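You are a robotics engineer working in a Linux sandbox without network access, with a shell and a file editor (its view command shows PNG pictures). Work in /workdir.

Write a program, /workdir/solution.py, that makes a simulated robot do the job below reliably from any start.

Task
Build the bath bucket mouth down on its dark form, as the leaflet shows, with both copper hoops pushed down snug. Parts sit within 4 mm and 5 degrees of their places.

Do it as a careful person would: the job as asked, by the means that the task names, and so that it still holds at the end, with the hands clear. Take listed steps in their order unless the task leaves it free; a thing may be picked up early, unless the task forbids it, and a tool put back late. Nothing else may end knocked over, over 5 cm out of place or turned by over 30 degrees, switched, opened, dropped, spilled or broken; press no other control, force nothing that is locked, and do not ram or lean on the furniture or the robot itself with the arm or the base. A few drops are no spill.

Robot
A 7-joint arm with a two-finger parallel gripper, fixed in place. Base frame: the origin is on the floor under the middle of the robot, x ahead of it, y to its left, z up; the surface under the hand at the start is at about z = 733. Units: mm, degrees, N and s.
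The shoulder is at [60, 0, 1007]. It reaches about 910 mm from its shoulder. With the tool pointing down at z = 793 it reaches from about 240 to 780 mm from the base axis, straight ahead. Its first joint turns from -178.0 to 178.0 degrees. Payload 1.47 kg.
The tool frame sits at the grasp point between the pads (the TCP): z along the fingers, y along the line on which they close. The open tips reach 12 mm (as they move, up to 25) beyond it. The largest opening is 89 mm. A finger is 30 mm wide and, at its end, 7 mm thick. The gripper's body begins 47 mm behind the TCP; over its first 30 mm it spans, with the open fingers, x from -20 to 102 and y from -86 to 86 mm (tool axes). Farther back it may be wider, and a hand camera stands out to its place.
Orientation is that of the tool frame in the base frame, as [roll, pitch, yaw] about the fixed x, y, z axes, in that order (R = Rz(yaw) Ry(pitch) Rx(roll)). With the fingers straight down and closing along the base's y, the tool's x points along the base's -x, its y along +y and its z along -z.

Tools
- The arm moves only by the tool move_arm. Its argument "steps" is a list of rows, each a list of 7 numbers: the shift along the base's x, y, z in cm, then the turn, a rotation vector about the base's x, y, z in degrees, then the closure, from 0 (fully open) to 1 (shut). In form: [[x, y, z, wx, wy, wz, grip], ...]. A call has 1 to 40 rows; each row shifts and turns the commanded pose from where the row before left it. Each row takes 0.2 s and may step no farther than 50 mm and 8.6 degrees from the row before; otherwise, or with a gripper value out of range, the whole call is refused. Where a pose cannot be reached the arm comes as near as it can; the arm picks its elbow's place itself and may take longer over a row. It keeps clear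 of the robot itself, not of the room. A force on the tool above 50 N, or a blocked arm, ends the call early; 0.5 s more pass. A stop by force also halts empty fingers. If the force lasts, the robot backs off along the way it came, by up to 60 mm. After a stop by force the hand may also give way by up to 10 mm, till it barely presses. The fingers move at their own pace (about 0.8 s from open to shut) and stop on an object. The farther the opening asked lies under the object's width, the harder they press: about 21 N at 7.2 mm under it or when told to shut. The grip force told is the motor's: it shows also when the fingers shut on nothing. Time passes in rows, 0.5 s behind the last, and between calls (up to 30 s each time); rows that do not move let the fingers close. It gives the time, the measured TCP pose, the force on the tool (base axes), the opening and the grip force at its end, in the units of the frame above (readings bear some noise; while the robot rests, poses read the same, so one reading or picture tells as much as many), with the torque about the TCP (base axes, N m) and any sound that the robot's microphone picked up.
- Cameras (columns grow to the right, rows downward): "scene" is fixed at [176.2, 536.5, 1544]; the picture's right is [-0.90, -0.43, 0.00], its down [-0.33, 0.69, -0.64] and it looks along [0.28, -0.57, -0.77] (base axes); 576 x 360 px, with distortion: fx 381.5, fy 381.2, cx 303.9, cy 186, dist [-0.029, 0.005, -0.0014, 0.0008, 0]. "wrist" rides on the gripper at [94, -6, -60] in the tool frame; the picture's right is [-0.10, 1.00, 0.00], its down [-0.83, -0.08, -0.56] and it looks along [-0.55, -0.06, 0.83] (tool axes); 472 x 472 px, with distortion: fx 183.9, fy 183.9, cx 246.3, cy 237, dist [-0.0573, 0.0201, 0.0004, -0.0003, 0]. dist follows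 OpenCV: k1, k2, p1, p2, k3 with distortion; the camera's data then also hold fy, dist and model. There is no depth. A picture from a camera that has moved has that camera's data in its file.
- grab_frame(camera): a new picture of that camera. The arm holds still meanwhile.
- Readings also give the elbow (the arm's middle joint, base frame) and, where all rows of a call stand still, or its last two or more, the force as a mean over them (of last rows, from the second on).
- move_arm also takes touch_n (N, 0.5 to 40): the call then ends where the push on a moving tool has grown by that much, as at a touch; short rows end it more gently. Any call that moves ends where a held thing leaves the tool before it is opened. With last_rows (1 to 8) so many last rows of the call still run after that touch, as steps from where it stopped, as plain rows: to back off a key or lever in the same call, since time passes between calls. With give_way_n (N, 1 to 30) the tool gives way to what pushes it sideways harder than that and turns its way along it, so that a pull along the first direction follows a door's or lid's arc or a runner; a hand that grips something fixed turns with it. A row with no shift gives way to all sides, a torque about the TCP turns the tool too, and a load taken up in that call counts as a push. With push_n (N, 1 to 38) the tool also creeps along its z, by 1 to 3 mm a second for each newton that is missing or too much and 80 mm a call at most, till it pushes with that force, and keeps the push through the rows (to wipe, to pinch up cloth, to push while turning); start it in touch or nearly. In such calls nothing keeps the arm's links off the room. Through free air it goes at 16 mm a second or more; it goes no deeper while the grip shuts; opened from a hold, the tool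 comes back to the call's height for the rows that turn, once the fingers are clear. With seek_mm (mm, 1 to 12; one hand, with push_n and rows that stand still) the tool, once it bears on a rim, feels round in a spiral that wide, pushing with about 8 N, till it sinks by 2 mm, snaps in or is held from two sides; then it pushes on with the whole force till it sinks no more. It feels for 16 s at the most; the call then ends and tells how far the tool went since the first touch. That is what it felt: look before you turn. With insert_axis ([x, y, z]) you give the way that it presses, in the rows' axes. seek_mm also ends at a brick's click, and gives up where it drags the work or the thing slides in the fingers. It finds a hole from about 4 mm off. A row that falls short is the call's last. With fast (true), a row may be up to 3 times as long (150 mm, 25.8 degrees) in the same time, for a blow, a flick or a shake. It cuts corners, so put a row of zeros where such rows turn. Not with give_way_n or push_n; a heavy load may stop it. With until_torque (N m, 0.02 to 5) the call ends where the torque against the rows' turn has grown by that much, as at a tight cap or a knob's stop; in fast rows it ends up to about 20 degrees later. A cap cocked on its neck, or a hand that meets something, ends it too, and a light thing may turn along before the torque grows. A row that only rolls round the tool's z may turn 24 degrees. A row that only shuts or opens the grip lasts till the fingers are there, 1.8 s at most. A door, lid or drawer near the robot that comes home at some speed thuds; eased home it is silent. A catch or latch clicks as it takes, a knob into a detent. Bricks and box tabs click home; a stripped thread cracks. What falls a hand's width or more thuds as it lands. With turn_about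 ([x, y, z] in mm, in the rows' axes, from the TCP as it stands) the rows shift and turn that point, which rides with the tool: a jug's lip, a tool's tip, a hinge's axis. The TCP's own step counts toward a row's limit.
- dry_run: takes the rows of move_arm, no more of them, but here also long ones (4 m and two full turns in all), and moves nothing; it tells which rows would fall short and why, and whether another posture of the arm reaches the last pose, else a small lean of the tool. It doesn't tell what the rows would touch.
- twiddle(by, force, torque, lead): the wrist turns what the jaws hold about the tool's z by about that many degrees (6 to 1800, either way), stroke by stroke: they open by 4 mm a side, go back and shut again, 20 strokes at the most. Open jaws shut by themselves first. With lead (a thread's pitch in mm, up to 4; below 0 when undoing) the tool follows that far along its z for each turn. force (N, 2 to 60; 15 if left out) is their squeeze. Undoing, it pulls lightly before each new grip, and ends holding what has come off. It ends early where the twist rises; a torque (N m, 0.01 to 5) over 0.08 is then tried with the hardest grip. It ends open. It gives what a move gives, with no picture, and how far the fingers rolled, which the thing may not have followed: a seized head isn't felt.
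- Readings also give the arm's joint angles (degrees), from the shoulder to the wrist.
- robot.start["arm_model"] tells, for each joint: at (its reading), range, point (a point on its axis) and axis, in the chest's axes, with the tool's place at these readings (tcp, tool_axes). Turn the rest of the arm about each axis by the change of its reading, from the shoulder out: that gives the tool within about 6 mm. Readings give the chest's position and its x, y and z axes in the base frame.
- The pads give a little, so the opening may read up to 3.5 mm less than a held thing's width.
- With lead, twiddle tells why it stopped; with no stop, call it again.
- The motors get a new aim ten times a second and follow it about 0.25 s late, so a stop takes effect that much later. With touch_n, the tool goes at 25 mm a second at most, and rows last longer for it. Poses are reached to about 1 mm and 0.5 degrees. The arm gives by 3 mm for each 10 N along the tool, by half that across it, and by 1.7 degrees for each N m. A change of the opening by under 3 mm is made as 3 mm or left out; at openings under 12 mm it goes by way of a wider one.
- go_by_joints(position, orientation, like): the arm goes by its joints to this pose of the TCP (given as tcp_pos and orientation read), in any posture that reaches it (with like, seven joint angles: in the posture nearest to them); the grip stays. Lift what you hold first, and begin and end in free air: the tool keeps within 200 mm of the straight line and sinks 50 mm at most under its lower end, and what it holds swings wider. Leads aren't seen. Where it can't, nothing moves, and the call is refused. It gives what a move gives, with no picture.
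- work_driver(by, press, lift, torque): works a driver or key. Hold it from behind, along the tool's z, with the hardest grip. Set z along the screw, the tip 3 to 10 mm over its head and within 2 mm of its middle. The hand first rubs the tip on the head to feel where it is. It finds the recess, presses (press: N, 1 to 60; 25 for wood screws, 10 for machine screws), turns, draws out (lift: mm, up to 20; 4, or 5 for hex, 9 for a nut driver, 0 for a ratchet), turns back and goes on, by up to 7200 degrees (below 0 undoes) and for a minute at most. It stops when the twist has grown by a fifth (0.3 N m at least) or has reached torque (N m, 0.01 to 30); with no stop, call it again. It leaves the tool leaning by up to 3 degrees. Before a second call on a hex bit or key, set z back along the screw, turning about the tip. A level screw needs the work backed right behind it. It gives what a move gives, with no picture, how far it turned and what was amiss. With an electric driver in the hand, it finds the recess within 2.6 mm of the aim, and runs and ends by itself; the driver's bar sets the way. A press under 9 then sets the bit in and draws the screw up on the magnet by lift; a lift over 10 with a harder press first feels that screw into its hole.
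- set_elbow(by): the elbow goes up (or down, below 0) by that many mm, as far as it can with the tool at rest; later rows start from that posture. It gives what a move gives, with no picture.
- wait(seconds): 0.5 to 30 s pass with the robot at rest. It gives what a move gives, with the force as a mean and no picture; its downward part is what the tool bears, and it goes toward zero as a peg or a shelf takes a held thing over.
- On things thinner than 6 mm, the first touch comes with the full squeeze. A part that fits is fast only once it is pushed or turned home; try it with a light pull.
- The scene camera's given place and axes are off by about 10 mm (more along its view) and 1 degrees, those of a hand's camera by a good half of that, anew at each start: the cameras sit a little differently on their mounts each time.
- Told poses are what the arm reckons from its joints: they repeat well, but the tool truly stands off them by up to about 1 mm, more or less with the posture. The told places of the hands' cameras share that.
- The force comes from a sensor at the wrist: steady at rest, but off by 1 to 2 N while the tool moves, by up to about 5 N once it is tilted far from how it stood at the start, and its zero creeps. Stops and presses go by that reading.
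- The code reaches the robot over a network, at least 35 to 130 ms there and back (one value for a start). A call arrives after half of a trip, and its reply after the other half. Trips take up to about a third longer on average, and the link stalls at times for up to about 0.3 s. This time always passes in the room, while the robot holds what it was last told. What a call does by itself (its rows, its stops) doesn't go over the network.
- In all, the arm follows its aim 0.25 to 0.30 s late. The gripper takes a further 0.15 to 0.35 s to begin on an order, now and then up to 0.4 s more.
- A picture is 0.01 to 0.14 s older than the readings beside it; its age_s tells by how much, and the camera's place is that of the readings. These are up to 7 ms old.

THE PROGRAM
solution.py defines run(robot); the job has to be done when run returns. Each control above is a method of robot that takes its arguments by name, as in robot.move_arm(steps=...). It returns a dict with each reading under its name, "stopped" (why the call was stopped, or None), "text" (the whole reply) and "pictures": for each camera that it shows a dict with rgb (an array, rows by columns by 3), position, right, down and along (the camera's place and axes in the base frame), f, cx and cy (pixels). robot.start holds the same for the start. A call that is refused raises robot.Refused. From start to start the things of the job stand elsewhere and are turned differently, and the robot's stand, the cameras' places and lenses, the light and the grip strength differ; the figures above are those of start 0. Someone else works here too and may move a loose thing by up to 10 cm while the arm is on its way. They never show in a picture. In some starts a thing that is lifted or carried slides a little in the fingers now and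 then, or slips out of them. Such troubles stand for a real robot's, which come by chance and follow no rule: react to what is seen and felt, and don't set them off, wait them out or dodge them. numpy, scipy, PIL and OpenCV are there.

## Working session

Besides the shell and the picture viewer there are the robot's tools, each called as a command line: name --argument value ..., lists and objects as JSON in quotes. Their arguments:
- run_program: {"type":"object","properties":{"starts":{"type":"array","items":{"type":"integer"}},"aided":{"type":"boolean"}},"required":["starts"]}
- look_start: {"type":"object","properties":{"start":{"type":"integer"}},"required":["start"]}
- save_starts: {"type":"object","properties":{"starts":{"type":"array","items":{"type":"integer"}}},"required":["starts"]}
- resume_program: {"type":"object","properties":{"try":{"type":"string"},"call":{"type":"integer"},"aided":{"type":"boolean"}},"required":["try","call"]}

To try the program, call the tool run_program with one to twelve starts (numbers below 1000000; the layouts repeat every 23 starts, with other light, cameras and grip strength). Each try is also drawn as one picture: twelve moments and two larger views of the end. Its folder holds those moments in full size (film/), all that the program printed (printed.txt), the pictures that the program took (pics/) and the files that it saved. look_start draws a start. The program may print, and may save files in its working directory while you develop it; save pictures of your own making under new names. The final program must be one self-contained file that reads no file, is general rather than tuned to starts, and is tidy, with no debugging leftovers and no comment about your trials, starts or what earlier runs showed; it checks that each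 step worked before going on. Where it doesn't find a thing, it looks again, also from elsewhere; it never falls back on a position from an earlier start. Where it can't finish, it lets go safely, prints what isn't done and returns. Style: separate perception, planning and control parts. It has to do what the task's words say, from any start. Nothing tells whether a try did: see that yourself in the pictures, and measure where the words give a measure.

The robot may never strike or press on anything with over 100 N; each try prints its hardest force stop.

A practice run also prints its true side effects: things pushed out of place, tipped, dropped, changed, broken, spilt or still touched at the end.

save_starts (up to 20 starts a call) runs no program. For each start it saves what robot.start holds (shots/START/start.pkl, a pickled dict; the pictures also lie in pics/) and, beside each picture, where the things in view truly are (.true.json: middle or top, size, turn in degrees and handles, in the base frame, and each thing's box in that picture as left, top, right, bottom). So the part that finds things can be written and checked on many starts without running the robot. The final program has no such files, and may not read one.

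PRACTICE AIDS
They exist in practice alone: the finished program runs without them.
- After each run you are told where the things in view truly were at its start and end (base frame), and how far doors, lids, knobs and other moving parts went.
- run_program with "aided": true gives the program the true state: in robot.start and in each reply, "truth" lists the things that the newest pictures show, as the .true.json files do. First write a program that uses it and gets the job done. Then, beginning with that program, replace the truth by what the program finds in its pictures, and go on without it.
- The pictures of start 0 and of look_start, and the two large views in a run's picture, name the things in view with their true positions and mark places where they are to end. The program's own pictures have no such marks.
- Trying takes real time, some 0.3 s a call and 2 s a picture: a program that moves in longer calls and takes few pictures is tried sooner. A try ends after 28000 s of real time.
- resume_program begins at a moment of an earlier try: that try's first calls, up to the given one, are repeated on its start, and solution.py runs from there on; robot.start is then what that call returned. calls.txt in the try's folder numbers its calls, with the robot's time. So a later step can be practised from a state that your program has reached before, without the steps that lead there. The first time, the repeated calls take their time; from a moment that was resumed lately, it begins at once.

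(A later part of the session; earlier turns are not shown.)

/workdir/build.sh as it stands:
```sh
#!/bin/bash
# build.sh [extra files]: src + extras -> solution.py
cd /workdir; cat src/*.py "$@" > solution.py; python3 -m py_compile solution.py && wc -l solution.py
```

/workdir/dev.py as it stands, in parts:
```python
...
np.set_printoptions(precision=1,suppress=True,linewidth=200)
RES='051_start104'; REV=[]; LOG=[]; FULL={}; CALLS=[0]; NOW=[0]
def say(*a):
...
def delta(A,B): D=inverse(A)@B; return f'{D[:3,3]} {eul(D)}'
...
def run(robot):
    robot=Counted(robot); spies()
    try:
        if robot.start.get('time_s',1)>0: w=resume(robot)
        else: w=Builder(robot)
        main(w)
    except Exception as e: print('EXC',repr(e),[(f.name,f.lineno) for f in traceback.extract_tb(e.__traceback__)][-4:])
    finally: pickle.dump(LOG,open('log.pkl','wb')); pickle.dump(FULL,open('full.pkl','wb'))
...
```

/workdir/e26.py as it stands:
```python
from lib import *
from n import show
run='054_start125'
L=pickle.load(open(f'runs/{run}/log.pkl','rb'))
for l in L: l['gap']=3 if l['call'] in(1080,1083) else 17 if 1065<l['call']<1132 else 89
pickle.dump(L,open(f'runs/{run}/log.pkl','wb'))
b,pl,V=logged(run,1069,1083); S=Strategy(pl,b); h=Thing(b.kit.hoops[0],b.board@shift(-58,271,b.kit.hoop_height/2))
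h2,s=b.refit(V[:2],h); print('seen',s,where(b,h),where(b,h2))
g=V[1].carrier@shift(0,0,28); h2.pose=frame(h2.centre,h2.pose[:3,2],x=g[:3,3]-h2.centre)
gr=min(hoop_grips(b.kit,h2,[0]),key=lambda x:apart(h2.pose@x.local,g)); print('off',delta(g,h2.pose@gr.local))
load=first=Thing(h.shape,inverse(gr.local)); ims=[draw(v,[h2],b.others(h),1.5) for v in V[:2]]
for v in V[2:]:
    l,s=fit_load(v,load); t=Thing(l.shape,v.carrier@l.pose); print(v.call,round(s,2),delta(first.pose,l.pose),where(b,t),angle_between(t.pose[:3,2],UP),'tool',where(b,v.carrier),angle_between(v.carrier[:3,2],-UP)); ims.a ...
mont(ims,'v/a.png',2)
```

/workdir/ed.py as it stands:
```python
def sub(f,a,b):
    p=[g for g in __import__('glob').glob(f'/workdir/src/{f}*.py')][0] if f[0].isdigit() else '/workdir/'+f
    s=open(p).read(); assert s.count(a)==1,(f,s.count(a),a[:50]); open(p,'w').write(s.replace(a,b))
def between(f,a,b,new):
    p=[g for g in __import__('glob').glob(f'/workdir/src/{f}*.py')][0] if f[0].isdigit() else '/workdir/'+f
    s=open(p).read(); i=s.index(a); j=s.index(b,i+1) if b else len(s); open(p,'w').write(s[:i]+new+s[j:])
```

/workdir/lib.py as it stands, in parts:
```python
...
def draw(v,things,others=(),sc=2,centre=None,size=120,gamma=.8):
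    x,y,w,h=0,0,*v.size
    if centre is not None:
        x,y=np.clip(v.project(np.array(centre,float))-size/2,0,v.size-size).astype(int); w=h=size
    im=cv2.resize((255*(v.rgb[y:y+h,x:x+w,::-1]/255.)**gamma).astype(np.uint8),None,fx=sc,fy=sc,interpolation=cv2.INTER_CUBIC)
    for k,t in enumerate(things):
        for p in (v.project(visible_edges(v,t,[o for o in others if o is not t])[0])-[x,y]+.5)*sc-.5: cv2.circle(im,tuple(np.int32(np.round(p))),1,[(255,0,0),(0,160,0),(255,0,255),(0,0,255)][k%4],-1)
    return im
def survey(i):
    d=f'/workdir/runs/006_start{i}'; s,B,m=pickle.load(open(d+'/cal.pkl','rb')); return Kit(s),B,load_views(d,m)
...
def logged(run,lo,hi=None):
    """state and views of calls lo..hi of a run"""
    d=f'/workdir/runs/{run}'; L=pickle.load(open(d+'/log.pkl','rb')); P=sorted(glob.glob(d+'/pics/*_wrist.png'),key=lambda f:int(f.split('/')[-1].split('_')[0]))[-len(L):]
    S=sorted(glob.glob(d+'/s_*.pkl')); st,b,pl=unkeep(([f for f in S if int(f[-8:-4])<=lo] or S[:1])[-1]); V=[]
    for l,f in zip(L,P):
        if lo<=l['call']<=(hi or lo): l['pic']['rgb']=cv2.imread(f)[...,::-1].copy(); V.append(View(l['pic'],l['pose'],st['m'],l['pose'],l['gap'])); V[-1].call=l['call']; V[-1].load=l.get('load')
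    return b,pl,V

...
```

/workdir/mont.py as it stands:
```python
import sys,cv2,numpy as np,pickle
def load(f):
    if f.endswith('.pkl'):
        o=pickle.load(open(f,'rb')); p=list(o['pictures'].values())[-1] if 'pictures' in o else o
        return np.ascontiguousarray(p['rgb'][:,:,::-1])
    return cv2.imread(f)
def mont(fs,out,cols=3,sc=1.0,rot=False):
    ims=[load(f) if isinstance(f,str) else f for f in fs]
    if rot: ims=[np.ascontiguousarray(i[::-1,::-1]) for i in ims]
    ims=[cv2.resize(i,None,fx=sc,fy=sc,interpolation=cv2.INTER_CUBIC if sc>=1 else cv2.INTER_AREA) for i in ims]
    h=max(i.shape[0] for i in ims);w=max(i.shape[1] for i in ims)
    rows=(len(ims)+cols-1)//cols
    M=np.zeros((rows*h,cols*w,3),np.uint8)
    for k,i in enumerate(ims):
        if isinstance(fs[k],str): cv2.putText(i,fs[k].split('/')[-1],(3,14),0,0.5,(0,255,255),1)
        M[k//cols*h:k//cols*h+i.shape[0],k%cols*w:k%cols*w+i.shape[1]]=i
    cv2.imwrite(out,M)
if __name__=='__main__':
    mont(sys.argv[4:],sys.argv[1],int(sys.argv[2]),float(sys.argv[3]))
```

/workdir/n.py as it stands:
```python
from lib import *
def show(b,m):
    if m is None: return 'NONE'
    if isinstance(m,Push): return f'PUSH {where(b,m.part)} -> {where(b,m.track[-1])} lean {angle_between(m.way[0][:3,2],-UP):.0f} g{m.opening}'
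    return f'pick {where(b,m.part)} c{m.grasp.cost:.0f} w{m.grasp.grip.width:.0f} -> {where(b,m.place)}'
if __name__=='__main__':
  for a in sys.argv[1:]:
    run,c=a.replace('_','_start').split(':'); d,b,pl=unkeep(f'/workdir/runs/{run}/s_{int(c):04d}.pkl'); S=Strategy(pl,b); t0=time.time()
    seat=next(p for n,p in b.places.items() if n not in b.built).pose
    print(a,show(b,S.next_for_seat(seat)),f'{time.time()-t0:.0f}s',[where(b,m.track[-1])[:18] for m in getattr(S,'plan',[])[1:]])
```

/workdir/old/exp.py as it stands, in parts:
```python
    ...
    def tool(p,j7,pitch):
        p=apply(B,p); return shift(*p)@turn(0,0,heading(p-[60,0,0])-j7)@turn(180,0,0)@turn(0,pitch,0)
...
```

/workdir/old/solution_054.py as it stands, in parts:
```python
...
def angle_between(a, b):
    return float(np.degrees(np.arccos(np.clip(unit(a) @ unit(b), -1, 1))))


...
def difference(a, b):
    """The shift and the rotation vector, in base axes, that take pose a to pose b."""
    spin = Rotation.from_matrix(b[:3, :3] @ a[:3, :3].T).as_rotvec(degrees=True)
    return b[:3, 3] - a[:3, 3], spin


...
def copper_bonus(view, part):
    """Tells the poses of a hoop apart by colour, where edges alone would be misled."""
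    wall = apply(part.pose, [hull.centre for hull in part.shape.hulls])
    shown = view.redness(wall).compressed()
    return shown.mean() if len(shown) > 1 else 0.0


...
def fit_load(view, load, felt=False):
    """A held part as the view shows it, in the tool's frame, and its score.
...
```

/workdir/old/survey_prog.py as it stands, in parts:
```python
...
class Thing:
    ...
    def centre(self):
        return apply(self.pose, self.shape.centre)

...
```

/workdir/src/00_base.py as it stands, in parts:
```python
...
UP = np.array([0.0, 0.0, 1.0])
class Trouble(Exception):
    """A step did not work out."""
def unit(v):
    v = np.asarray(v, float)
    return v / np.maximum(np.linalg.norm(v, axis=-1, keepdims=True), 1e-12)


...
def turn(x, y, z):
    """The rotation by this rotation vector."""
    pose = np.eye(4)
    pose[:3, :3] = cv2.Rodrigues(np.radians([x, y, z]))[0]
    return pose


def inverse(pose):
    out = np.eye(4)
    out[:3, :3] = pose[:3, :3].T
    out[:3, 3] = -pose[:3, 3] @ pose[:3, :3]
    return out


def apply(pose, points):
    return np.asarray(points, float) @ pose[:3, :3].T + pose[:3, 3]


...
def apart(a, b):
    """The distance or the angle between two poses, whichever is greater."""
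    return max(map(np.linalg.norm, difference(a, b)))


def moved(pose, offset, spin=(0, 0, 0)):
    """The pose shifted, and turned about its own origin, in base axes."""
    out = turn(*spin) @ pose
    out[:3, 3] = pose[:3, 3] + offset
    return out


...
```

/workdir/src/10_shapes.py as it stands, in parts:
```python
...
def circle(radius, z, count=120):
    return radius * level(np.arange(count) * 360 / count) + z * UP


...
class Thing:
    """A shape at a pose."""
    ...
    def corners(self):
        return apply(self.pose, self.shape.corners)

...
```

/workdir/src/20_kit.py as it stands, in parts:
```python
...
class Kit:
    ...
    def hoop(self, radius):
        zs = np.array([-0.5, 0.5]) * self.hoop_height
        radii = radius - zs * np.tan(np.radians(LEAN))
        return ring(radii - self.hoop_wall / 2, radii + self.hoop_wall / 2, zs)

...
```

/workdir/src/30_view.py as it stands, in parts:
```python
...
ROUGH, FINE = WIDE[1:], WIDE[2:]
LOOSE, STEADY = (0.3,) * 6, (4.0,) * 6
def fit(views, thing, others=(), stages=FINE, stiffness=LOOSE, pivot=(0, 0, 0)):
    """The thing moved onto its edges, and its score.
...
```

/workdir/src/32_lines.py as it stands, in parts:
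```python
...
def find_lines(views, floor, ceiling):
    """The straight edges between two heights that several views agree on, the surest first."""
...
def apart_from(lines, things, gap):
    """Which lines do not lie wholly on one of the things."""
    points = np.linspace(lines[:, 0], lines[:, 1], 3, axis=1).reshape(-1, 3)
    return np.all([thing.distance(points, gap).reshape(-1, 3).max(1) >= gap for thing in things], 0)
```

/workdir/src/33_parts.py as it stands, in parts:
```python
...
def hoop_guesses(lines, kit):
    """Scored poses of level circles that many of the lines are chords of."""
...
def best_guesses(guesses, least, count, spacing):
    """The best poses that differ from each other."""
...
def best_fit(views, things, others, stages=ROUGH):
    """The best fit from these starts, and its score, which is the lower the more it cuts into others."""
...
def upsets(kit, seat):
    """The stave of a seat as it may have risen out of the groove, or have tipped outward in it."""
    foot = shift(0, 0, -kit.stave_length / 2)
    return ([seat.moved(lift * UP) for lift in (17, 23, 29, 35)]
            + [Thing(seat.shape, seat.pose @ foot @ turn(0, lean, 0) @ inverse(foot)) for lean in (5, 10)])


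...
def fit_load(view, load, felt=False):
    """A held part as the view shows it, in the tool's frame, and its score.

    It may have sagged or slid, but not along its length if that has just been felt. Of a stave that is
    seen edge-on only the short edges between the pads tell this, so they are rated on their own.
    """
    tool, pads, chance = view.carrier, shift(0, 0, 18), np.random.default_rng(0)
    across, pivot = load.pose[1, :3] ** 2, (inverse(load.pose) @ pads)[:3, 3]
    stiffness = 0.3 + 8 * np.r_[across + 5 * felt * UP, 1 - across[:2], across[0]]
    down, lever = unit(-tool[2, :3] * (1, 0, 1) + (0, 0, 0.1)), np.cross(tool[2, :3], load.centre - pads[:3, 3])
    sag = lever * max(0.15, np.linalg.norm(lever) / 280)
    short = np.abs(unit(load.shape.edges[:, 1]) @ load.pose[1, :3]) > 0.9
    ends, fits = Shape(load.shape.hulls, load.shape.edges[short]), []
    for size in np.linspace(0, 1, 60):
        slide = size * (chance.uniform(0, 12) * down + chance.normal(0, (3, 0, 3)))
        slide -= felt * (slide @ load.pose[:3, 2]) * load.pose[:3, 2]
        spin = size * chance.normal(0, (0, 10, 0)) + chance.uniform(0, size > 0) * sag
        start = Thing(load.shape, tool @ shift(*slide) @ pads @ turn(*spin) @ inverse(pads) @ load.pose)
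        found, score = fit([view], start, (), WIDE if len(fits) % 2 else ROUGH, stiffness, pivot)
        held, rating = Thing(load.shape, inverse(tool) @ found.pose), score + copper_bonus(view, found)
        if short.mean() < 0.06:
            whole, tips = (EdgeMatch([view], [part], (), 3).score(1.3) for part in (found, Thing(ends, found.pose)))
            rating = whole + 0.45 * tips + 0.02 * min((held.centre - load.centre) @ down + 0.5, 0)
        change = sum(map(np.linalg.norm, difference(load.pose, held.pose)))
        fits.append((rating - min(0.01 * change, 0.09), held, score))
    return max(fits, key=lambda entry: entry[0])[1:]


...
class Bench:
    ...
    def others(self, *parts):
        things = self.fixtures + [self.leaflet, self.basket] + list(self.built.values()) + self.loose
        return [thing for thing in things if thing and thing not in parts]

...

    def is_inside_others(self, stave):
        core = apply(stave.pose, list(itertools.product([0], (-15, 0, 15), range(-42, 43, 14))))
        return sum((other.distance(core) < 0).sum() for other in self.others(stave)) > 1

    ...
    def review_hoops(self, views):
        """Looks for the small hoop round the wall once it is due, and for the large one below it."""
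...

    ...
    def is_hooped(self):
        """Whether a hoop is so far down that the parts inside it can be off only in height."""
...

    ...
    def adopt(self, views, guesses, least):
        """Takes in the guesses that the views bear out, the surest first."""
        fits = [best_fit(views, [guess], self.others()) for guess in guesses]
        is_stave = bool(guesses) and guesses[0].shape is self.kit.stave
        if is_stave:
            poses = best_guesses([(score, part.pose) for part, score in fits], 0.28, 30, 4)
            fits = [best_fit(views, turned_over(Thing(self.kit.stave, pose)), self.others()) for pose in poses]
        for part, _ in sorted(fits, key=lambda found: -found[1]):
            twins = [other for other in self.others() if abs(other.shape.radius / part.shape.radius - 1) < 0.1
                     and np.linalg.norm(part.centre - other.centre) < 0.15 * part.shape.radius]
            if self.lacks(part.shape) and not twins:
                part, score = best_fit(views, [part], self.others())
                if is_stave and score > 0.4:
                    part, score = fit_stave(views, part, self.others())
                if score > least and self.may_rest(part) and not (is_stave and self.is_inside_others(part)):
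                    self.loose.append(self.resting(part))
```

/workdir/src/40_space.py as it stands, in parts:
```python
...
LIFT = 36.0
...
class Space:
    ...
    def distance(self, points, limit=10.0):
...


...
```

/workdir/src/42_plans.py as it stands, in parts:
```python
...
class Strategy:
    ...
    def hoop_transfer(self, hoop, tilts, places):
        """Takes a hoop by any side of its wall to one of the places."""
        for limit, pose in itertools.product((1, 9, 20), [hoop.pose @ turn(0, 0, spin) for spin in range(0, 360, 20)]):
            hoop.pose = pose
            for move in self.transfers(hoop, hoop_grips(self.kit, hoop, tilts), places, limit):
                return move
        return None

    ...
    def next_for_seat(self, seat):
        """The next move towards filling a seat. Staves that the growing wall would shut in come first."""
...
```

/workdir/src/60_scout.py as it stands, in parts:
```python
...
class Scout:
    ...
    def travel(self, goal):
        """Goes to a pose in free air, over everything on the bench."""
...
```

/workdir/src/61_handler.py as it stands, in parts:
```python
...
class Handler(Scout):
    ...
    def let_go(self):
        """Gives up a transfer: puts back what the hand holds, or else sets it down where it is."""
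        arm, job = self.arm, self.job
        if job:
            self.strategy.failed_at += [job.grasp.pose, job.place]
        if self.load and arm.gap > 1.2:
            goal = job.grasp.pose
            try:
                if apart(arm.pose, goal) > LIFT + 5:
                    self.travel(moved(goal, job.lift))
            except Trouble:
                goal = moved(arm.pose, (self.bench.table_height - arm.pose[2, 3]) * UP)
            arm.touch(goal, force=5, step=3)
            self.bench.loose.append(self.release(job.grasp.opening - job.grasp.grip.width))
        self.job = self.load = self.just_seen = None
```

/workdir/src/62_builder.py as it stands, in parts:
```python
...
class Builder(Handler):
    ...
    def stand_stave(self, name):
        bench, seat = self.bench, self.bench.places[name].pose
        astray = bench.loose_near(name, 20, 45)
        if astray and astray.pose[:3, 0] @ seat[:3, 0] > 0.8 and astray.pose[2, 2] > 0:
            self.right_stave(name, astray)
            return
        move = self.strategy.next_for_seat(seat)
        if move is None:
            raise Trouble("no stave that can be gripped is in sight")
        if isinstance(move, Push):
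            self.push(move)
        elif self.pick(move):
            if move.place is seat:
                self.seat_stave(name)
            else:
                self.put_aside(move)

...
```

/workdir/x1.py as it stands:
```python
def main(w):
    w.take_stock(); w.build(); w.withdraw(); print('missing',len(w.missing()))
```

```bash
cd /workdir && python - <<'E'
from ed import *
sub('61','''            goal = job.grasp.pose
            try:
                if apart(arm.pose, goal) > LIFT + 5:
                    self.travel(moved(goal, job.lift))
''','''            goal = job.grasp.pose
            sag = max(job.part.corners[:, 2].min() - apply(goal, self.load.corners)[:, 2].min(), 0)
            try:
                if apart(arm.pose, goal) > LIFT + 5:
                    self.travel(moved(goal, job.lift + sag * UP))
''')
sub('42','''        """Takes a hoop by any side of its wall to one of the places."""
        for limit, pose in itertools.product((1, 9, 20), [hoop.pose @ turn(0, 0, spin) for spin in range(0, 360, 20)]):
''','''        """Takes a hoop by its wall to one of the places; one that lies aslant by its high side if it can."""
        sides = [hoop.pose @ turn(0, 0, spin) for spin in range(0, 360, 20)]
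        for limit, pose in itertools.product((1, 9, 20), sorted(sides, key=lambda pose: -round(8 * pose[2, 0]))):
''')
sub('33','''    def is_inside_others(self, stave):''','''    def hovering(self, hoop):
        """How far the worst supported half of a hoop is from anything."""
        feet = apply(hoop.pose, circle(self.kit.hoop_radii.mean(), -self.kit.hoop_height / 2))
        gaps = np.min([other.distance(feet, 10.0) for other in self.others(hoop)], 0)
        return ndimage.minimum_filter1d(gaps, len(gaps) // 2, mode="wrap").max()

    def is_inside_others(self, stave):''')
E
cat > e30.py <<'E'
from lib import *
def one(run):
    b,pl,V=logged(run,1,52); V=V[-17:]; out=[]; k=b.kit
    b.built={}; b.loose=[t for t in b.loose if t.shape is k.bottom]
    if run.startswith('054'): b.survey(V); b.loose=[t for t in b.loose if t.shape is k.bottom]
    lines,sc=find_lines(V,b.table_height-5,b.table_height+185); L=lines[apart_from(lines,b.others(),3)][:900]
    P=best_guesses(hoop_guesses(L,k),.12,6,30)[:2]
    for p in sorted(P,key=lambda p:-(inverse(b.board)@p)[1,3]):
        s=''
        for sh in k.hoops:
            f,sc=best_fit(V,[Thing(sh,p)],b.others()); s+=f' {sc:.2f} z{f.centre[2]-b.board[2,3]-k.hoop_height/2:+.0f} h{b.hovering(f):+.1f}|'
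        out.append(s)
    return run[9:]+' ||'.join(out)
from multiprocessing import Pool
for r in Pool(2).imap(one,['054_start125']+[f.split('/')[1] for f in sorted(glob.glob('runs/051*')+glob.glob('runs/049*')) if os.path.exists(f+'/log.pkl')]): print(r,flush=True)
E
python e30.py
```

```text
125 0.48 z+2 h+2.2| 0.51 z+6 h+6.1| || 0.45 z-8 h-3.0| 0.48 z+1 h+0.8|
100 0.58 z-1 h-0.7| 0.54 z+5 h+4.9| || 0.45 z-7 h-4.4| 0.60 z-2 h-1.9|
101 0.60 z-2 h-1.6| 0.51 z+5 h+5.5| || 0.44 z-7 h-4.1| 0.66 z-1 h-1.2|
102 0.61 z+1 h+0.9| 0.49 z+8 h+7.8| || 0.42 z-8 h-4.3| 0.59 z-1 h-1.2|
103 0.33 z-7 h-4.3| 0.57 z-1 h-0.1| || 0.53 z-2 h-1.8| 0.50 z+6 h+6.2|
92 0.56 z-1 h-0.9| 0.38 z+1 h+0.9| || 0.32 z-9 h-4.0| 0.64 z-2 h+0.5|
93 0.49 z+1 h+0.8| 0.43 z+5 h+5.5| || 0.38 z-6 h-4.1| 0.53 z-1 h-0.2|
94 0.54 z-1 h-1.5| 0.46 z+5 h+5.3| || 0.32 z-8 h-4.2| 0.65 z-1 h-0.7|
95 0.35 z-7 h-4.1| 0.56 z-1 h-0.5| || 0.56 z-1 h-1.0| 0.49 z+7 h+7.6|
96 0.60 z+1 h+0.6| 0.49 z+7 h+7.0| || 0.53 z-7 h-1.4| 0.57 z-1 h-1.3|
97 0.58 z-1 h-1.4| 0.47 z+7 h+7.0| || 0.41 z-9 h-4.2| 0.61 z-2 h-1.0|
98 0.59 z-1 h-0.9| 0.43 z+6 h+6.2| || 0.39 z-8 h-4.1| 0.60 z-1 h-0.5|
99 0.48 z+2 h+2.0| 0.44 z+6 h+6.2| || 0.35 z-8 h-4.1| 0.56 z-1 h+0.3|
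104 0.52 z-1 h-0.5| 0.46 z+5 h+5.0| || 0.33 z-8 h-4.2| 0.57 z-2 h-1.2|
105 0.56 z-1 h-0.8| 0.47 z+6 h+5.8| || 0.37 z-7 h-4.1| 0.58 z-1 h-1.4|
106 0.48 z-2 h-1.9| 0.48 z+5 h+5.3| || 0.33 z-7 h-4.1| 0.53 z-1 h-1.1|
107 0.62 z-1 h-0.6| 0.50 z+5 h+4.7| || 0.44 z-8 h-4.0| 0.61 z-1 h-1.2|
108 0.52 z-1 h-0.4| 0.50 z+4 h+4.5| || 0.36 z-7 h-3.7| 0.53 z-1 h-0.8|
109 0.51 z+5 h+5.5| 0.45 z+5 h+5.4| || 0.39 z-6 h-2.9| 0.47 z+1 h+1.4|
110 0.62 z-0 h-0.2| 0.51 z+4 h+4.5| || 0.34 z-9 h-4.1| 0.66 z-1 h+1.8|
111 0.63 z-1 h-1.0| 0.53 z+5 h+5.1| || 0.43 z-8 h-4.2| 0.62 z-2 h-1.5|
112 0.35 z-7 h-4.2| 0.55 z+0 h+0.2| || 0.57 z-1 h-0.7| 0.51 z+6 h+5.9|
113 0.53 z+1 h+1.5| 0.49 z+5 h+4.7| || 0.47 z-5 h-3.2| 0.51 z-0 h-0.0|
114 0.56 z-1 h-1.1| 0.49 z+6 h+6.3| || 0.43 z-6 h-4.2| 0.59 z-2 h-1.7|
115 0.58 z-1 h-1.0| 0.46 z+4 h+3.8| || 0.31 z-4 h+0.1| 0.66 z-2 h+0.7|
```

```bash
cd /workdir && python - <<'E'
from ed import *
sub('33','''        is_stave = bool(guesses) and guesses[0].shape is self.kit.stave
''','''        fits = [(part, score - 0.03 * np.clip(self.hovering(part) - 2, 0, 3) if part.shape in self.kit.hoops else score)
                for part, score in fits]
        is_stave = bool(guesses) and guesses[0].shape is self.kit.stave
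''')
sub('33','''        """Takes in the guesses that the views bear out, the surest first."""
''','''        """Takes in the guesses that the views bear out, the surest first.

        The large hoop looks much like the small one would a little higher, so a hoop that hovers is less sure.
        """
''')
sub('dev.py',"RES='051_start104'","RES='054_start125'")
E
awk 'length>120' src/*.py; ./build.sh dev.py x1.py; sed -n '1060,1068p;1084,1087p' runs/054_start125/calls.txt; python - <<'E'
import pickle
f='/workdir/runs/054_start125/s_1065.pkl'
d=pickle.load(open(f,'rb')); print(d['call'],d['opening'],d['joints'],[(i,p[:3,3].round()) for i,p in d['loose']],d['B'][:3,3],d['s'])
E
cat mkstate.py
```

```text
2560 solution.py
1060 2043.1 s go_by_joints
1061 2044.2 s move_arm
1062 2044.3 s grab_frame
1063 2046.5 s go_by_joints
1064 2047.6 s move_arm
1065 2047.8 s grab_frame
1066 2058.8 s move_arm
1067 2060.5 s go_by_joints
1068 2062.2 s move_arm
1084 2092.2 s move_arm
1085 2093.7 s move_arm
1086 2095.3 s move_arm
1087 2096.9 s go_by_joints
1065 89 [0. 0. 0. 0. 0. 0. 0.] [(3, array([190., 544., 754.])), (2, array([525., 110., 740.]))] [404.07770693 368.14637215 740.40778461] 1.0393536896104723
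# mkstate.py RUN_start like_RUN_start call formz: calibrates a run without dev log, state with the wall built
from lib import *
import shutil,types
run,like=[a.replace('_','_start') for a in sys.argv[1:3]]; c=int(sys.argv[3]); n=run.split('start')[1]
st=pickle.load(open(f'shots/{n}/start.pkl','rb')); m=inverse(pose_of(st))@camera_pose(st['pictures']['wrist'])
d=pickle.load(open(sorted(glob.glob(f'runs/{like}/s_*.pkl'))[0],'rb')); d['m']=m; d['st']={k:st[k] for k in d['st']}; pickle.dump(d,open(f'runs/{run}/s_0000.pkl','wb'))
b,pl,V=logged(run,1,52); kit,B,s=calibrate(V,b.board); m=V[0].mount; e=b.board[2,3]-B[2,3]; print(len(V),s,kit.scale,b.kit.scale,e)
m[2,3]-=e; b=Bench(kit,moved(B,e*UP)); b.survey(V); b.loose=[t for t in b.loose if t.shape in kit.hoops]
for k in list(b.places)[:13]: b.build_in(k)
CALLS[0]=c; keep(types.SimpleNamespace(bench=b,st=d['st'],arm=types.SimpleNamespace(mount=m,opening=89,joints=np.zeros(7))),f'runs/{run}/s_{c:04d}.pkl'); os.remove(f'runs/{run}/s_0000.pkl')
print([where(b,t) for t in b.loose])
```

```bash
cd /workdir && python - <<'E'
import pickle
f='/workdir/runs/054_start125/s_1065.pkl'
d=pickle.load(open(f,'rb')); d['opening']=17; pickle.dump(d,open(f,'wb'))
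E
```

```text
(no output)
```

resume_program --try "054_start125" --call 1086

```text
start 125: the program ran to its end; ended at 10207 s after 5515 calls; force stops 0; side effects: none; picture: runs/056_start125/film.png
truly, at the start (base frame, mm): bucket bottom middle [188.0, 544.0, 820.0], turned -142.0 degrees; bucket stave middle [384.0, 567.0, 792.0], turned 128.0 degrees; bucket stave middle [360.0, 598.0, 792.0], turned 129.0 degrees; bucket stave middle [335.0, 629.0, 792.0], turned 128.0 degrees; bucket stave middle [393.0, 644.0, 743.0], turned 60.0 degrees; bucket stave middle [389.0, 727.0, 737.0], turned 156.0 degrees; bucket stave middle [261.0, 722.0, 792.0], turned 128.0 degrees; bucket stave middle [593.0, 304.0, 792.0], turned -52.0 degrees; bucket stave middle [617.0, 273.0, 792.0], turned -52.0 degrees; bucket stave middle [642.0, 242.0, 792.0], turned -52.0 degrees; bucket stave middle [667.0, 211.0, 792.0], turned -52.0 degrees; bucket stave middle [691.0, 180.0, 792.0], turned -52.0 degrees; bucket stave middle [716.0, 149.0, 792.0], turned -52.0 degrees; large copper hoop middle [188.0, 544.0, 748.0], turned 128.0 degrees; small copper hoop middle [523.0, 112.0, 748.0], turned -153.0 degrees; bucket form middle [403.0, 368.0, 784.0], turned -52.0 degrees
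truly, at the end (base frame, mm): bucket bottom middle [404.0, 365.0, 833.0], turned 69.0 degrees; bucket stave middle [373.0, 282.0, 807.0], turned -111.0 degrees; bucket stave middle [435.0, 448.0, 808.0], turned 69.0 degrees; bucket stave middle [418.0, 278.0, 804.0], turned -81.0 degrees; bucket stave middle [262.0, 720.0, 792.0], turned 128.0 degrees; bucket stave middle [628.0, 266.0, 792.0], turned 128.0 degrees; bucket stave middle [335.0, 309.0, 808.0], turned -141.0 degrees; bucket stave middle [491.0, 380.0, 806.0], turned 9.0 degrees; bucket stave middle [339.0, 623.0, 765.0], turned 128.0 degrees; bucket stave middle [460.0, 297.0, 804.0], turned -51.0 degrees; bucket stave middle [487.0, 334.0, 804.0], turned -21.0 degrees; bucket stave middle [472.0, 421.0, 807.0], turned 39.0 degrees; bucket stave middle [342.0, 454.0, 789.0], turned 129.0 degrees; large copper hoop middle [404.0, 365.0, 778.0], turned 50.0 degrees; small copper hoop middle [523.0, 112.0, 748.0], turned -153.0 degrees; blue pyjama top middle [257.0, 964.0, 767.0], its own corners (two of the hem, then the upper outer ends) [[310.0, 905.0, 737.0], [258.0, 956.0, 737.0], [303.0, 1064.0, 736.0], [231.0, 873.0, 736.0]], the middle of its top edge [222.0, 1044.0, 740.0], 21% lying open
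resumed 054_start125/s_1065.pkl
Trouble: the part has slid too far in the fingers.
Trouble: a stave's foot did not go into its groove.
Trouble: the part is not between the fingers.
Trouble: no stave that can be gripped is in sight.
Trouble: a stave's foot did not go into its groove.
Trouble: a stave's foot did not go into its groove.
Trouble: a stave's foot did not go into its groove.
Trouble: a stave's foot did not go into its groove.
Trouble: the part in the hand is not seen where it should be.
Trouble: a stave's foot did not go into its groove.
missing 6
```

```bash
cd /workdir; cp old/solution_054.py solution.py; head -90 runs/056_start125/trace.txt | cut -c1-170
```

```text
1111  2152   board [0. 0. 0.] [0. 0. 0.]
1130  2176   band 0.2 h 0.5 [ 3.  -2.5]
1130  2176   review 6 ['stave 9'] 12 0.28 r -0.22 t -0.84 max [0.6 4.2 0.7]
1130  2176 survey 12 ['[ 0  0 43] h-130 x0.0 z1.0', '[ -66 -275   11] h-97 x-0.0 z1.0', '[ 72 129  26] h61 x-1.0 z-0.0'] 3
1130  2176 STEP stave 9
1130  2176  pick [ 72 129  26] h61 x-1.0 z-0.0 c8 -> [ 109 -369   52] h90 x0.0 z1.0
1136  2215   seen 0.83 [-0.5  0.  -0.3] [ 0.1 -0.1 -0.3] [ 72 128  26] h61 x-1.0 z-0.0
1141  2225  picked True 47.7 47.42 [ 0.  -0.4  0.2]
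1145  2233   load 0.77 [ 3.5 -0.  -1.2] [-0.1  3.5 -0.2]
1145  2233 TROUBLE the part has slid too far in the fingers
1149  2246   touch 5 5.62 [-0.2 -0.5  1.2] stopped in row 14: the force o
1197  2303   board [0. 0. 0.] [0. 0. 0.]
1216  2328   band 0.2 h 0.5 [ 3.  -2.5]
1216  2328   review 6 [] 12 0.45 r -0.21 t -0.68 max [0.6 2.1 0.4]
1216  2328 survey 12 ['[ 0  0 43] h-130 x0.0 z1.0', '[ -66 -275    7] h-106 x-0.0 z1.0', '[ 74 129  26] h61 x-1.0 z-0.0'] 3
1216  2328 STEP stave 9
1216  2328  pick [ 74 129  26] h61 x-1.0 z-0.0 c10 -> [109 369  52] h-90 x0.0 z1.0
1238  2388   seen 0.74 [-0.2 -0.3  0.4] [ 0.2 -0.1 -0. ] [ 74 129  26] h61 x-1.0 z-0.0
1243  2400   touch 10.0 5.03 [-0.1 -0.7  0.3] 
1243  2400  picked True 46.8 46.97 [-0.1 -0.7  0.3]
1247  2407   load 0.83 [-0.3 -0.3 -1. ] [-0.2 -0.3 -0.1]
1249  2409   load 0.85 [ 0.2 -0.1  0.2] [-0.1 -0.3  0.3]
1252  2414   touch 5 20.47 [-0.1 -0.3  1.5] stopped in row 9: the force on
1254  2415   load 0.87 [-0.3 -0.1 -0.1] [-0.   0.9 -0. ]
1256  2417   load 0.87 [-0.  -0.1  0.1] [-0. -0.  0.]
1259  2422   touch 5 20.44 [-0.3 -0.2  1.8] stopped in row 9: the force on
1261  2424   load 0.87 [-0.1 -0.   0.1] [-0.   0.3 -0.1]
1263  2425   load 0.87 [ 0.  -0.   0.1] [ 0. -0.  0.]
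1266  2430   touch 5 20.22 [ 0.  -0.2  1.4] stopped in row 9: the force on
1268  2432   load 0.87 [-0.2 -0.   0.2] [-0.   0.4  0. ]
1270  2433   load 0.88 [-0.  -0.   0.1] [-0.  0. -0.]
1273  2438   touch 5 20.34 [-0.3 -0.1  1.5] stopped in row 9: the force on
1275  2440   load 0.88 [-0.1  0.  -0. ] [ 0.1  0.4 -0.1]
1277  2441   load 0.87 [0.1 0.  0.1] [ 0.  -0.1 -0.1]
1282  2452 STEP stave 9
1282  2452  pick [109 366  52] h-89 x0.0 z1.0 c10 -> [109 369  52] h-90 x0.0 z1.0
1289  2459   seen 0.37 [-1.7  0.1  0.3] [-0.2 -2.2 -0.3] [109 365  52] h-91 x0.1 z1.0
1289  2459  picked False 60.9 46.97 [-0.4 -0.6  0.8]
1289  2459 STEP stave 9
1289  2459  pick [109 365  52] h-91 x0.1 z1.0 c11 -> [ 109 -175   52] h-90 x0.0 z1.0
1297  2474  picked True 47.1 47.42 [ 0.  -0.6  0.3]
1301  2478   load 0.85 [-0.3 -0.1 -0.3] [ 0.  -0.4 -0.6]
1303  2480   load 0.84 [ 0.1 -0.  -0.2] [ 0.  -0.  -0.1]
1306  2487   touch 5 1.36 [-0.3 -0.4  2.2] 
1308  2490 STEP stave 9
1308  2490  pick [ 108 -176   52] h-90 x0.0 z1.0 c10 -> [109 369  52] h-90 x0.0 z1.0
1331  2524   seen 0.61 [-3.7  0.1  0.6] [-0.1 -5.4  0.7] [ 108 -180   53] h-91 x0.1 z1.0
1331  2524  picked False 60.9 46.97 [-0.3 -0.1  1.4]
1331  2524 STEP stave 9
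1331  2524  pick [ 108 -180   53] h-91 x0.1 z1.0 c11 -> [ 109 -175   52] h-90 x0.0 z1.0
1339  2539  picked True 47.1 47.42 [-0.2 -0.4  0.6]
1343  2542   load 0.86 [-0.7 -0.  -0.4] [ 0.   0.1 -0.5]
1345  2544   load 0.85 [-0.  -0.  -0.2] [0.  0.1 0. ]
1348  2549   touch 5 21.26 [-0.9 -0.4  1.5] stopped in row 7: the force on
1350  2551   load 0.85 [-0.  -0.  -0.2] [0.  0.1 0. ]
1352  2552   load 0.85 [ 0.1 -0.  -0.2] [ 0. -0. -0.]
1355  2557   touch 5 21.11 [-0.1 -0.5  1.9] stopped in row 8: the force on
1357  2558   load 0.85 [-0.  -0.  -0.2] [0.  0.1 0.1]
1359  2560   load 0.83 [ 0.2  0.  -0. ] [ 0.  -0.2 -0.1]
1362  2567   touch 5 1.07 [-0.6 -0.4  3.5] 
1364  2570 STEP stave 9
1364  2570  pick [ 109 -176   52] h-91 x0.0 z1.0 c10 -> [109 369  52] h-90 x0.0 z1.0
1387  2604   seen 0.59 [-3.   0.3  0.3] [-0.2 -4.2  0.7] [ 108 -179   52] h-92 x0.1 z1.0
1387  2604  picked False 60.9 46.97 [-0.1 -0.7  1.2]
1387  2604 STEP stave 9
1387  2604  pick [ 108 -179   52] h-92 x0.1 z1.0 c11 -> [ 109 -175   52] h-90 x0.0 z1.0
1395  2620  picked True 47.1 47.42 [-0.2 -0.5  0.4]
1399  2623   load 0.85 [-0.9 -0.  -1.4] [ 0.   0.1 -0.2]
1400  2625   touch 4 1.11 [-0.2 -0.8  0.8] 
1401  2625   load 0.84 [-0.1 -0.  -0.2] [-0.   0.2 -0. ]
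1404  2632   touch 5 1.51 [-0.4 -0.5  0.8] 
1406  2636 STEP stave 9
1406  2636  pick [ 108 -175   53] h-86 x0.0 z1.0 c11 -> [ 109 -175   52] h-90 x0.0 z1.0
1429  2669   seen 0.63 [-4.4  0.1  0.1] [-0.1 -6.2 -0.1] [ 108 -179   53] h-90 x0.1 z1.0
1434  2679  picked True 47.1 47.42 [ 0.  -0.4  1.1]
1438  2682   load 0.84 [-0.8 -0.  -0.3] [-0.   0.2 -0.2]
1440  2685   load 0.84 [ 0.1 -0.  -0.7] [-0.   0.1 -0.1]
1445  2694 STEP stave 9
1445  2694  pick [ 109 -175   52] h-95 x0.0 z1.0 c10 -> [109 369  52] h-90 x0.0 z1.0
1468  2728   seen 0.63 [-4.8 -0.8  1.4] [-0.1 -5.8  0.6] [ 110 -179   53] h-92 x0.1 z1.0
1468  2728  picked False 61.2 46.97 [ 0.  -0.6  1. ]
1468  2728 STEP stave 9
1468  2728  pick [ 110 -179   53] h-92 x0.1 z1.0 c11 -> [ 109 -175   52] h-90 x0.0 z1.0
1476  2743  picked True 47.1 47.42 [-0.1 -0.4  0.9]
1480  2746   load 0.84 [-0.5 -0.  -0.4] [ 0.   0.2 -0.2]
1482  2749   load 0.84 [ 0.  -0.  -0.2] [ 0.   0.  -0.1]
1485  2756   touch 5 1.79 [-0.6 -1.4  4.2] 
1487  2759 STEP stave 9
1487  2759  pick [ 109 -176   53] h-95 x0.0 z1.0 c11 -> [ 109 -175   52] h-90 x0.0 z1.0
1510  2792   seen 0.63 [-3.7  0.8 -0.1] [ 0.6 -5.9  0.4] [ 109 -179   52] h-87 x0.1 z1.0
```

```bash
cd /workdir && grep -E "TROUBLE|review|survey|STOP|SOUND" runs/056_start125/trace.txt | cut -c1-150 | head -50; grep STEP runs/056_start125/trace.txt | awk '{print $4,$5,$6}' | uniq -c | head -30; echo; for f in runs/0{36,38,39,49,51}_*/trace.txt; do grep STEP $f | awk '{print $4 $5}' | sort | uniq -c | sort -rn | head -1 | awk '{printf "%s ",$1}'; done; echo; nproc; free -m | head -2
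```

```text
1130  2176   review 6 ['stave 9'] 12 0.28 r -0.22 t -0.84 max [0.6 4.2 0.7]
1130  2176 survey 12 ['[ 0  0 43] h-130 x0.0 z1.0', '[ -66 -275   11] h-97 x-0.0 z1.0', '[ 72 129  26] h61 x-1.0 z-0.0'] 3
1145  2233 TROUBLE the part has slid too far in the fingers
1216  2328   review 6 [] 12 0.45 r -0.21 t -0.68 max [0.6 2.1 0.4]
1216  2328 survey 12 ['[ 0  0 43] h-130 x0.0 z1.0', '[ -66 -275    7] h-106 x-0.0 z1.0', '[ 74 129  26] h61 x-1.0 z-0.0'] 3
1603  2919 TROUBLE a stave's foot did not go into its groove
1671  3007   review 6 [] 12 0.46 r -0.31 t -1.66 max [0.6 5.  0.5]
1671  3007 survey 12 ['[ 0  0 42] h-127 x0.0 z1.0', '[ -66 -276   10] h-106 x-0.0 z1.0', '[ 119 -122   18] h95 x-1.0 z-0.2'] 3
2728  4486 TROUBLE the part is not between the fingers
2792  4563   review 6 [] 12 0.51 r -0.36 t -1.9 max [0.6 4.8 0.5]
2792  4563 survey 12 ['[ 0  0 40] h0 x0.0 z1.0', '[ -65 -276   10] h-96 x-0.0 z1.0'] 3
4560  6929 TROUBLE no stave that can be gripped is in sight
4625  7012   review 6 [] 2 0.49 r -0.43 t -1.4 max [1.1 3.8 5.8]
4625  7012 survey 2 ['[ 0  0 40] h-90 x0.0 z1.0', '[-78  43  68] h-30 x0.1 z1.0', '[-46  76  69] h-60 x0.1 z1.0', '[-2 89 70] h-90 x0.1 z1.0', '[76 46
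4653  7079   review 6 [] 3 0.55 r -0.41 t -0.16 max [0.5 0.3 1.7]
4680  7120   review 6 [] 4 0.52 r -0.38 t -0.48 max [0.7 0.6 1.6]
4708  7163   review 6 [] 5 0.55 r -0.29 t -1.13 max [0.7 3.  1.6]
4735  7205   review 6 [] 6 0.55 r -0.36 t -0.86 max [0.7 3.6 3.1]
4762  7248   review 6 [] 6 0.55 r -0.3 t -0.92 max [0.7 3.4 3.6]
4790  7294   review 6 [] 7 0.54 r -0.42 t -1.23 max [0.8 3.4 3.1]
4817  7338   review 6 [] 7 0.48 r -0.27 t -0.43 max [0.8 2.9 4.5]
4844  7384   review 6 [] 7 0.48 r -0.2 t -0.06 max [0.8 0.7 4.2]
4871  7428   review 6 [] 8 0.43 r -0.3 t -0.7 max [0.8 3.7 3. ]
4898  7472   review 6 [] 8 0.43 r -0.35 t -0.35 max [0.8 1.8 4.7]
4925  7517   review 6 [] 9 0.41 r -0.27 t -0.76 max [0.8 3.2 3.4]
4978  7607 TROUBLE a stave's foot did not go into its groove
5048  7699   review 6 [] 5 0.45 r -0.31 t -1.74 max [1.  4.2 5.8]
5048  7699 survey 5 ['[ 0  0 40] h-45 x-0.0 z1.0', '[76 46 69] h-150 x0.1 z1.0', '[89  2 68] h180 x0.1 z1.0', '[ 47 -76  67] h120 x0.1 z1.0', '[-89  -
5076  7765   review 6 [] 6 0.52 r -0.3 t -0.12 max [0.8 0.5 3.4]
5103  7807   review 6 [] 7 0.47 r -0.18 t -0.46 max [0.6 2.6 3. ]
5131  7852   review 6 [] 8 0.39 r -0.18 t -0.39 max [0.6 2.6 3.2]
5158  7896   review 6 [] 8 0.39 r -0.46 t -0.32 max [1.2 2.4 4.8]
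5185  7942   review 6 [] 8 0.4 r -0.35 t -0.5 max [1.5 2.4 4.2]
5212  7988   review 6 [] 9 0.39 r -0.29 t -0.32 max [0.8 1.8 3.1]
5267  8080 TROUBLE a stave's foot did not go into its groove
5340  8171   review 6 [] 7 0.38 r -0.29 t -0.32 max [1.9 1.5 5.1]
5340  8171 survey 7 ['[ 0  0 40] h180 x0.0 z1.0', '[76 46 69] h-150 x0.1 z1.0', '[-89  -2  68] h-0 x0.1 z1.0', '[ -65 -275   10] h-99 x-0.0 z1.0', '[1
5369  8241   review 6 [] 7 0.46 r -0.46 t -0.66 max [1.7 3.9 4.6]
5398  8288   review 6 [] 8 0.43 r -0.21 t -0.07 max [0.6 0.5 3.1]
5427  8335   review 6 [] 9 0.45 r -0.29 t -0.26 max [1.2 0.9 3.3]
5480  8428 TROUBLE a stave's foot did not go into its groove
5552  8515   review 6 [] 6 0.43 r -0.43 t -0.4 max [2.3 1.4 5. ]
5552  8515 survey 6 ['[ 0  0 40] h180 x0.0 z1.0', '[76 46 69] h-150 x0.1 z1.0', '[-76 -47  68] h30 x0.1 z1.0', '[-89  -2  68] h-0 x0.1 z1.0', '[ -65 -
5580  8581   review 6 [] 6 0.4 r -0.28 t -0.27 max [1.1 1.  4.1]
5607  8625   review 6 [] 6 0.48 r -0.16 t -0.05 max [0.6 0.7 4.2]
5634  8669   review 6 [] 7 0.47 r -0.12 t 0.06 max [0.6 0.7 2.7]
5662  8714   review 6 [] 8 0.41 r -0.16 t -0.08 max [0.8 0.8 2.9]
5690  8759   review 6 [] 8 0.41 r -0.25 t -0.93 max [2.2 3.7 4.6]
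5717  8805   review 6 [] 9 0.41 r -0.2 t -0.34 max [1.3 1.3 3.8]
5823  8983 TROUBLE a stave's foot did not go into its groove
    100 stave 9 
      1 stave 1 
      1 stave 2 
      1 stave 4 
      1 stave 5 
      2 stave 6 
      3 stave 7 
      2 stave 8 
      1 stave 9 
      1 stave 1 
      1 stave 5 
      1 stave 7 
      3 stave 8 
      1 stave 9 
      1 stave 1 
      1 stave 7 
      1 stave 8 
      1 stave 9 
      1 stave 1 
      1 stave 2 
      1 stave 6 
      1 stave 7 
      2 stave 8 
      3 stave 9 
      1 stave 1 
      1 stave 8 
      1 stave 9 
      1 stave 1 
      1 stave 7 
      2 stave 8 

4 3 3 5 7 6 8 5 7 3 4 3 4 3 5 19 3 3 7 2 12 6 3 5 9 8 3 7 2 12 8 8 3 4 16 5 4 6 3 5 5 3 3 4 3 3 4 3 3 4 10 3 8 5 4 3 
2
               total        used        free      shared  buff/cache   available
Mem:            3984         380        3613          13         228        3604
```

```bash
cd /workdir && cat > e31.py <<'E'
# regression: fit_load on hoops and bottoms, old against new
from lib import *
OLD={}; exec(open('old/solution_054.py').read(),OLD)
def one(run):
    L=pickle.load(open(f'runs/{run}/log.pkl','rb')); out=[]
    for l in L:
        if l.get('radius',0)>70:
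            b,pl,V=logged(run,l['call']); k=b.kit; sh=min([k.bottom,*k.hoops],key=lambda s:abs(s.radius-l['radius']))
            ld=Thing(sh,l['load']); a,s1=OLD['fit_load'](V[0],ld); c,s2=fit_load(V[0],ld)
            d,r=map(np.linalg.norm,difference(a.pose,c.pose)); r=angle_between(a.pose[:3,2],c.pose[:3,2])
            out.append('.' if d<1.5 and r<1 else f" [{l['call']} {'B' if sh is k.bottom else 'H'} {s1:.2f}>{s2:.2f} {d:.1f}mm {r:.1f}d]")
    return run+' '+''.join(out)
from multiprocessing import Pool
for r in Pool(2).imap(one,[f.split('/')[1] for f in sorted(glob.glob('runs/051*')+glob.glob('runs/049*')) if os.path.exists(f+'/log.pkl')]): print(r,flush=True)
E
time python e31.py
```

```text
049_start100 .......
049_start101 . [745 H 0.65>0.54 10.2mm 6.3d]......
049_start102  [73 B 0.78>0.76 3.5mm 0.3d]
049_start103 .......
049_start92 .......
049_start93  [73 B 0.82>0.81 2.3mm 0.1d]......
049_start94 .......
049_start95 .......
049_start96 .... [1175 H 0.67>0.65 1.5mm 0.8d]..
049_start97 . [599 H 0.60>0.59 1.8mm 0.7d].....
049_start98 .......
049_start99 .......
051_start104 
051_start105 .......
051_start106 .......
051_start107 .......
051_start108 . [683 H 0.64>0.56 1.6mm 1.1d] [686 H 0.57>0.56 1.5mm 0.7d]....
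051_start109 .... [725 H 0.62>0.60 2.7mm 0.8d]..
051_start110 . [926 H 0.76>0.66 1.7mm 0.2d].. [1028 H 0.67>0.65 2.1mm 0.4d] [1031 H 0.65>0.65 1.8mm 0.4d].
051_start111 .......
051_start112 .......
051_start113 .......
051_start114 ... [689 H 0.40>0.43 1.4mm 1.8d]...
051_start115 .......
real	1m3.476s
user	2m3.023s
sys	0m0.288s
```

```bash
cd /workdir && python - <<'E'
from ed import *
sub('33',"""    down, lever = unit(-tool[2, :3] * (1, 0, 1) + (0, 0, 0.1)), np.cross(tool[2, :3], load.centre - pads[:3, 3])
    sag = lever * max(0.15, np.linalg.norm(lever) / 280)
""","""    down, lever = unit(-tool[2, :3] * (1, 0, 1) + (0, 0, 0.1)), np.cross(tool[2, :3], load.centre - pads[:3, 3])
    sags = np.outer((0.15, 0.24, 0.33) if np.linalg.norm(lever) > 75 else 0.15, lever)
""")
sub('33',"    for size in np.linspace(0, 1, 60):","    for sag, size in itertools.product(sags, np.linspace(0, 1, 60)):")
sub('62','''            return
        move = self.strategy.next_for_seat(seat)
''','''            return
        if bench.is_hooped():
            raise Trouble(f"a hoop bars the way to the seat of {name}")
        move = self.strategy.next_for_seat(seat)
''')
E
python e26.py | tail -2; time python e31.py | grep '\['
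cat > e32.py <<'E'
# regression: does a leaning guess ever win for a stave that stands in its seat?
from lib import *
def one(run):
    out=[]; T=[l.split() for l in open(f'runs/{run}/trace.txt') if ' review ' in l]
    for t in T[-5::2]:
        c=int(t[0]); b,pl,V=logged(run,c-19,c); V=V[-int(t[3]):]; k=b.kit; b.review_hoops(V); m=[]
        for n,p in b.built.items():
            if p.shape is k.stave:
                s=fit(V,p,b.others(p),ROUGH,STEADY)[1]; r,s2=best_fit(V,upsets(k,p)[4:],b.others(p))
                if apart(p.pose,r.pose)>3: m.append(s2-s)
        out.append(f'{c}:{max(m,default=-1):+.2f}')
    return run+' '+' '.join(out)
from multiprocessing import Pool
for r in Pool(2).imap(one,[f.split('/')[1] for f in sorted(glob.glob('runs/051*')+glob.glob('runs/049*')) if os.path.exists(f+'/log.pkl')]): print(r,flush=True)
E
time timeout 400 python e32.py
```

```text
1080 0.67 [  8.3   1.5 -37.8] [ -1.1 -21.5   0.3] [ -3  -7 161] h57 x0.4 z0.9 21.59210820743165 tool [-49 -84 224] h-152 x0.0 z-1.0 0.05372457787246487
1083 0.27 [  8.3   2.2 -37.4] [ -3.1 -21.    0.4] [  0  -2 126] h45 x0.3 z1.0 17.83051916346777 tool [-48 -81 182] h82 x0.0 z-1.0 4.019653578061115
049_start101 . [745 H 0.65>0.56 10.1mm 6.2d]......
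049_start103 .. [878 H 0.45>0.46 1.9mm 0.7d]....
051_start109 .... [725 H 0.62>0.69 1.7mm 0.2d]..
051_start114 . [683 H 0.67>0.68 2.0mm 0.6d]. [689 H 0.40>0.42 1.2mm 1.5d]...
051_start115 .... [783 H 0.51>0.53 1.3mm 1.0d]..
049_start100 562:-0.17 666:-0.18 770:-0.23
049_start101 815:-0.28 918:-0.26 1021:-0.27
049_start102 1725:-0.26 1891:-0.30 2057:-0.31
049_start103 860:-0.22 963:-0.21 1067:-0.25
049_start92 943:-0.20 1047:-0.25 1151:-0.22
049_start93 850:-0.26 953:-0.22 1056:-0.27
049_start94 570:-0.28 674:-0.26 778:-0.30
049_start95 618:-0.22 722:-0.29 826:-0.33
049_start96 1100:-0.12 1206:-0.20 1320:-0.24
049_start97 584:-0.29 688:-0.27 791:-0.25
049_start98 648:-0.23 750:-0.22 865:-0.32
049_start99 850:-0.29 954:-0.26 1058:-0.31
051_start104 467:-0.13 609:-0.02
051_start105 742:-0.31 844:-0.25 948:-0.29
051_start106 640:-0.25 743:-0.23 847:-0.23
051_start107 581:-0.25 685:-0.19 789:-0.22
051_start108 668:-0.19 771:-0.21 874:-0.24
051_start109 607:-0.23 710:-0.17 813:-0.23
051_start110 911:-0.24 1013:-0.20 1117:-0.23
051_start111 687:-0.31 815:-0.21 919:-0.36
051_start112 1237:-0.22 1341:-0.23 1444:-0.26
051_start113 639:-0.18 741:-0.23 845:-0.19
051_start114 668:-0.27 771:-0.23 875:-0.17
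051_start115 665:-0.18 768:-0.23 872:-0.28
real	1m55.841s
user	3m45.582s
sys	0m0.310s

real	1m13.284s
user	2m20.746s
sys	0m0.410s
```

```bash
cd /workdir && grep -A8 -E "^ 745 " runs/049_start101/trace.txt | cut -c1-140; cat > e33.py <<'E'
from lib import *
OLD={}; exec(open('old/solution_054.py').read(),OLD)
run='049_start101'; L=pickle.load(open(f'runs/{run}/log.pkl','rb')); l=[l for l in L if l['call']==745][0]
b,pl,V=logged(run,745); v=V[0]; ld=Thing(b.kit.hoops[0],l['load']); ims=[]
for f in (OLD['fit_load'],fit_load):
    a,s=f(v,ld); t=Thing(a.shape,v.carrier@a.pose); print(round(s,3),'copper',round(copper_bonus(v,t),3),'change',sum(map(np.linalg.norm,difference(ld.pose,a.pose))),delta(ld.pose,a.pose)); ims.append(draw(v,[t],(),2))
mont(ims,'v/a.png',2)
E
python e33.py
```

```text
 745  1195   load 0.65 [0.2 1.1 6. ] [ 5.2  0.3 -0. ]
 745  1195 TROUBLE the part has slid too far in the fingers
 796  1258   board [0. 0. 0.] [0. 0. 0.]
 815  1283   band 0.04 h 13.5 [0. 0.]
 815  1283   band 0.04 h 61.5 [0. 0.]
 815  1283   review 6 [] 13 0.55 r 0.17 t 0.43 max [1.  1.9 0.3]
 815  1283 survey 13 ['[ -80 -315    9] h-95 x0.0 z1.0', '[-56 257   9] h95 x0.0 z1.0'] 2
 815  1283 STEP the large hoop
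 815  1283  pick [-56 257   9] h95 x0.0 z1.0 c0 -> [  0   0 111] h0 x0.0 z1.0
 821  1323   seen 0.48 [-0.7 -1.2 -1.1] [ 0.9 -0.1  0. ] [-57 256   8] h165 x0.0 z1.0
0.654 copper 0.418 change 11.265356423736158 [0.2 1.1 6. ] [ 5.2  0.3 -0. ]
0.561 copper 0.546 change 7.316110057669089 [ 0.5  0.9 -4.1] [ 0.  -3.1 -0.1]
```

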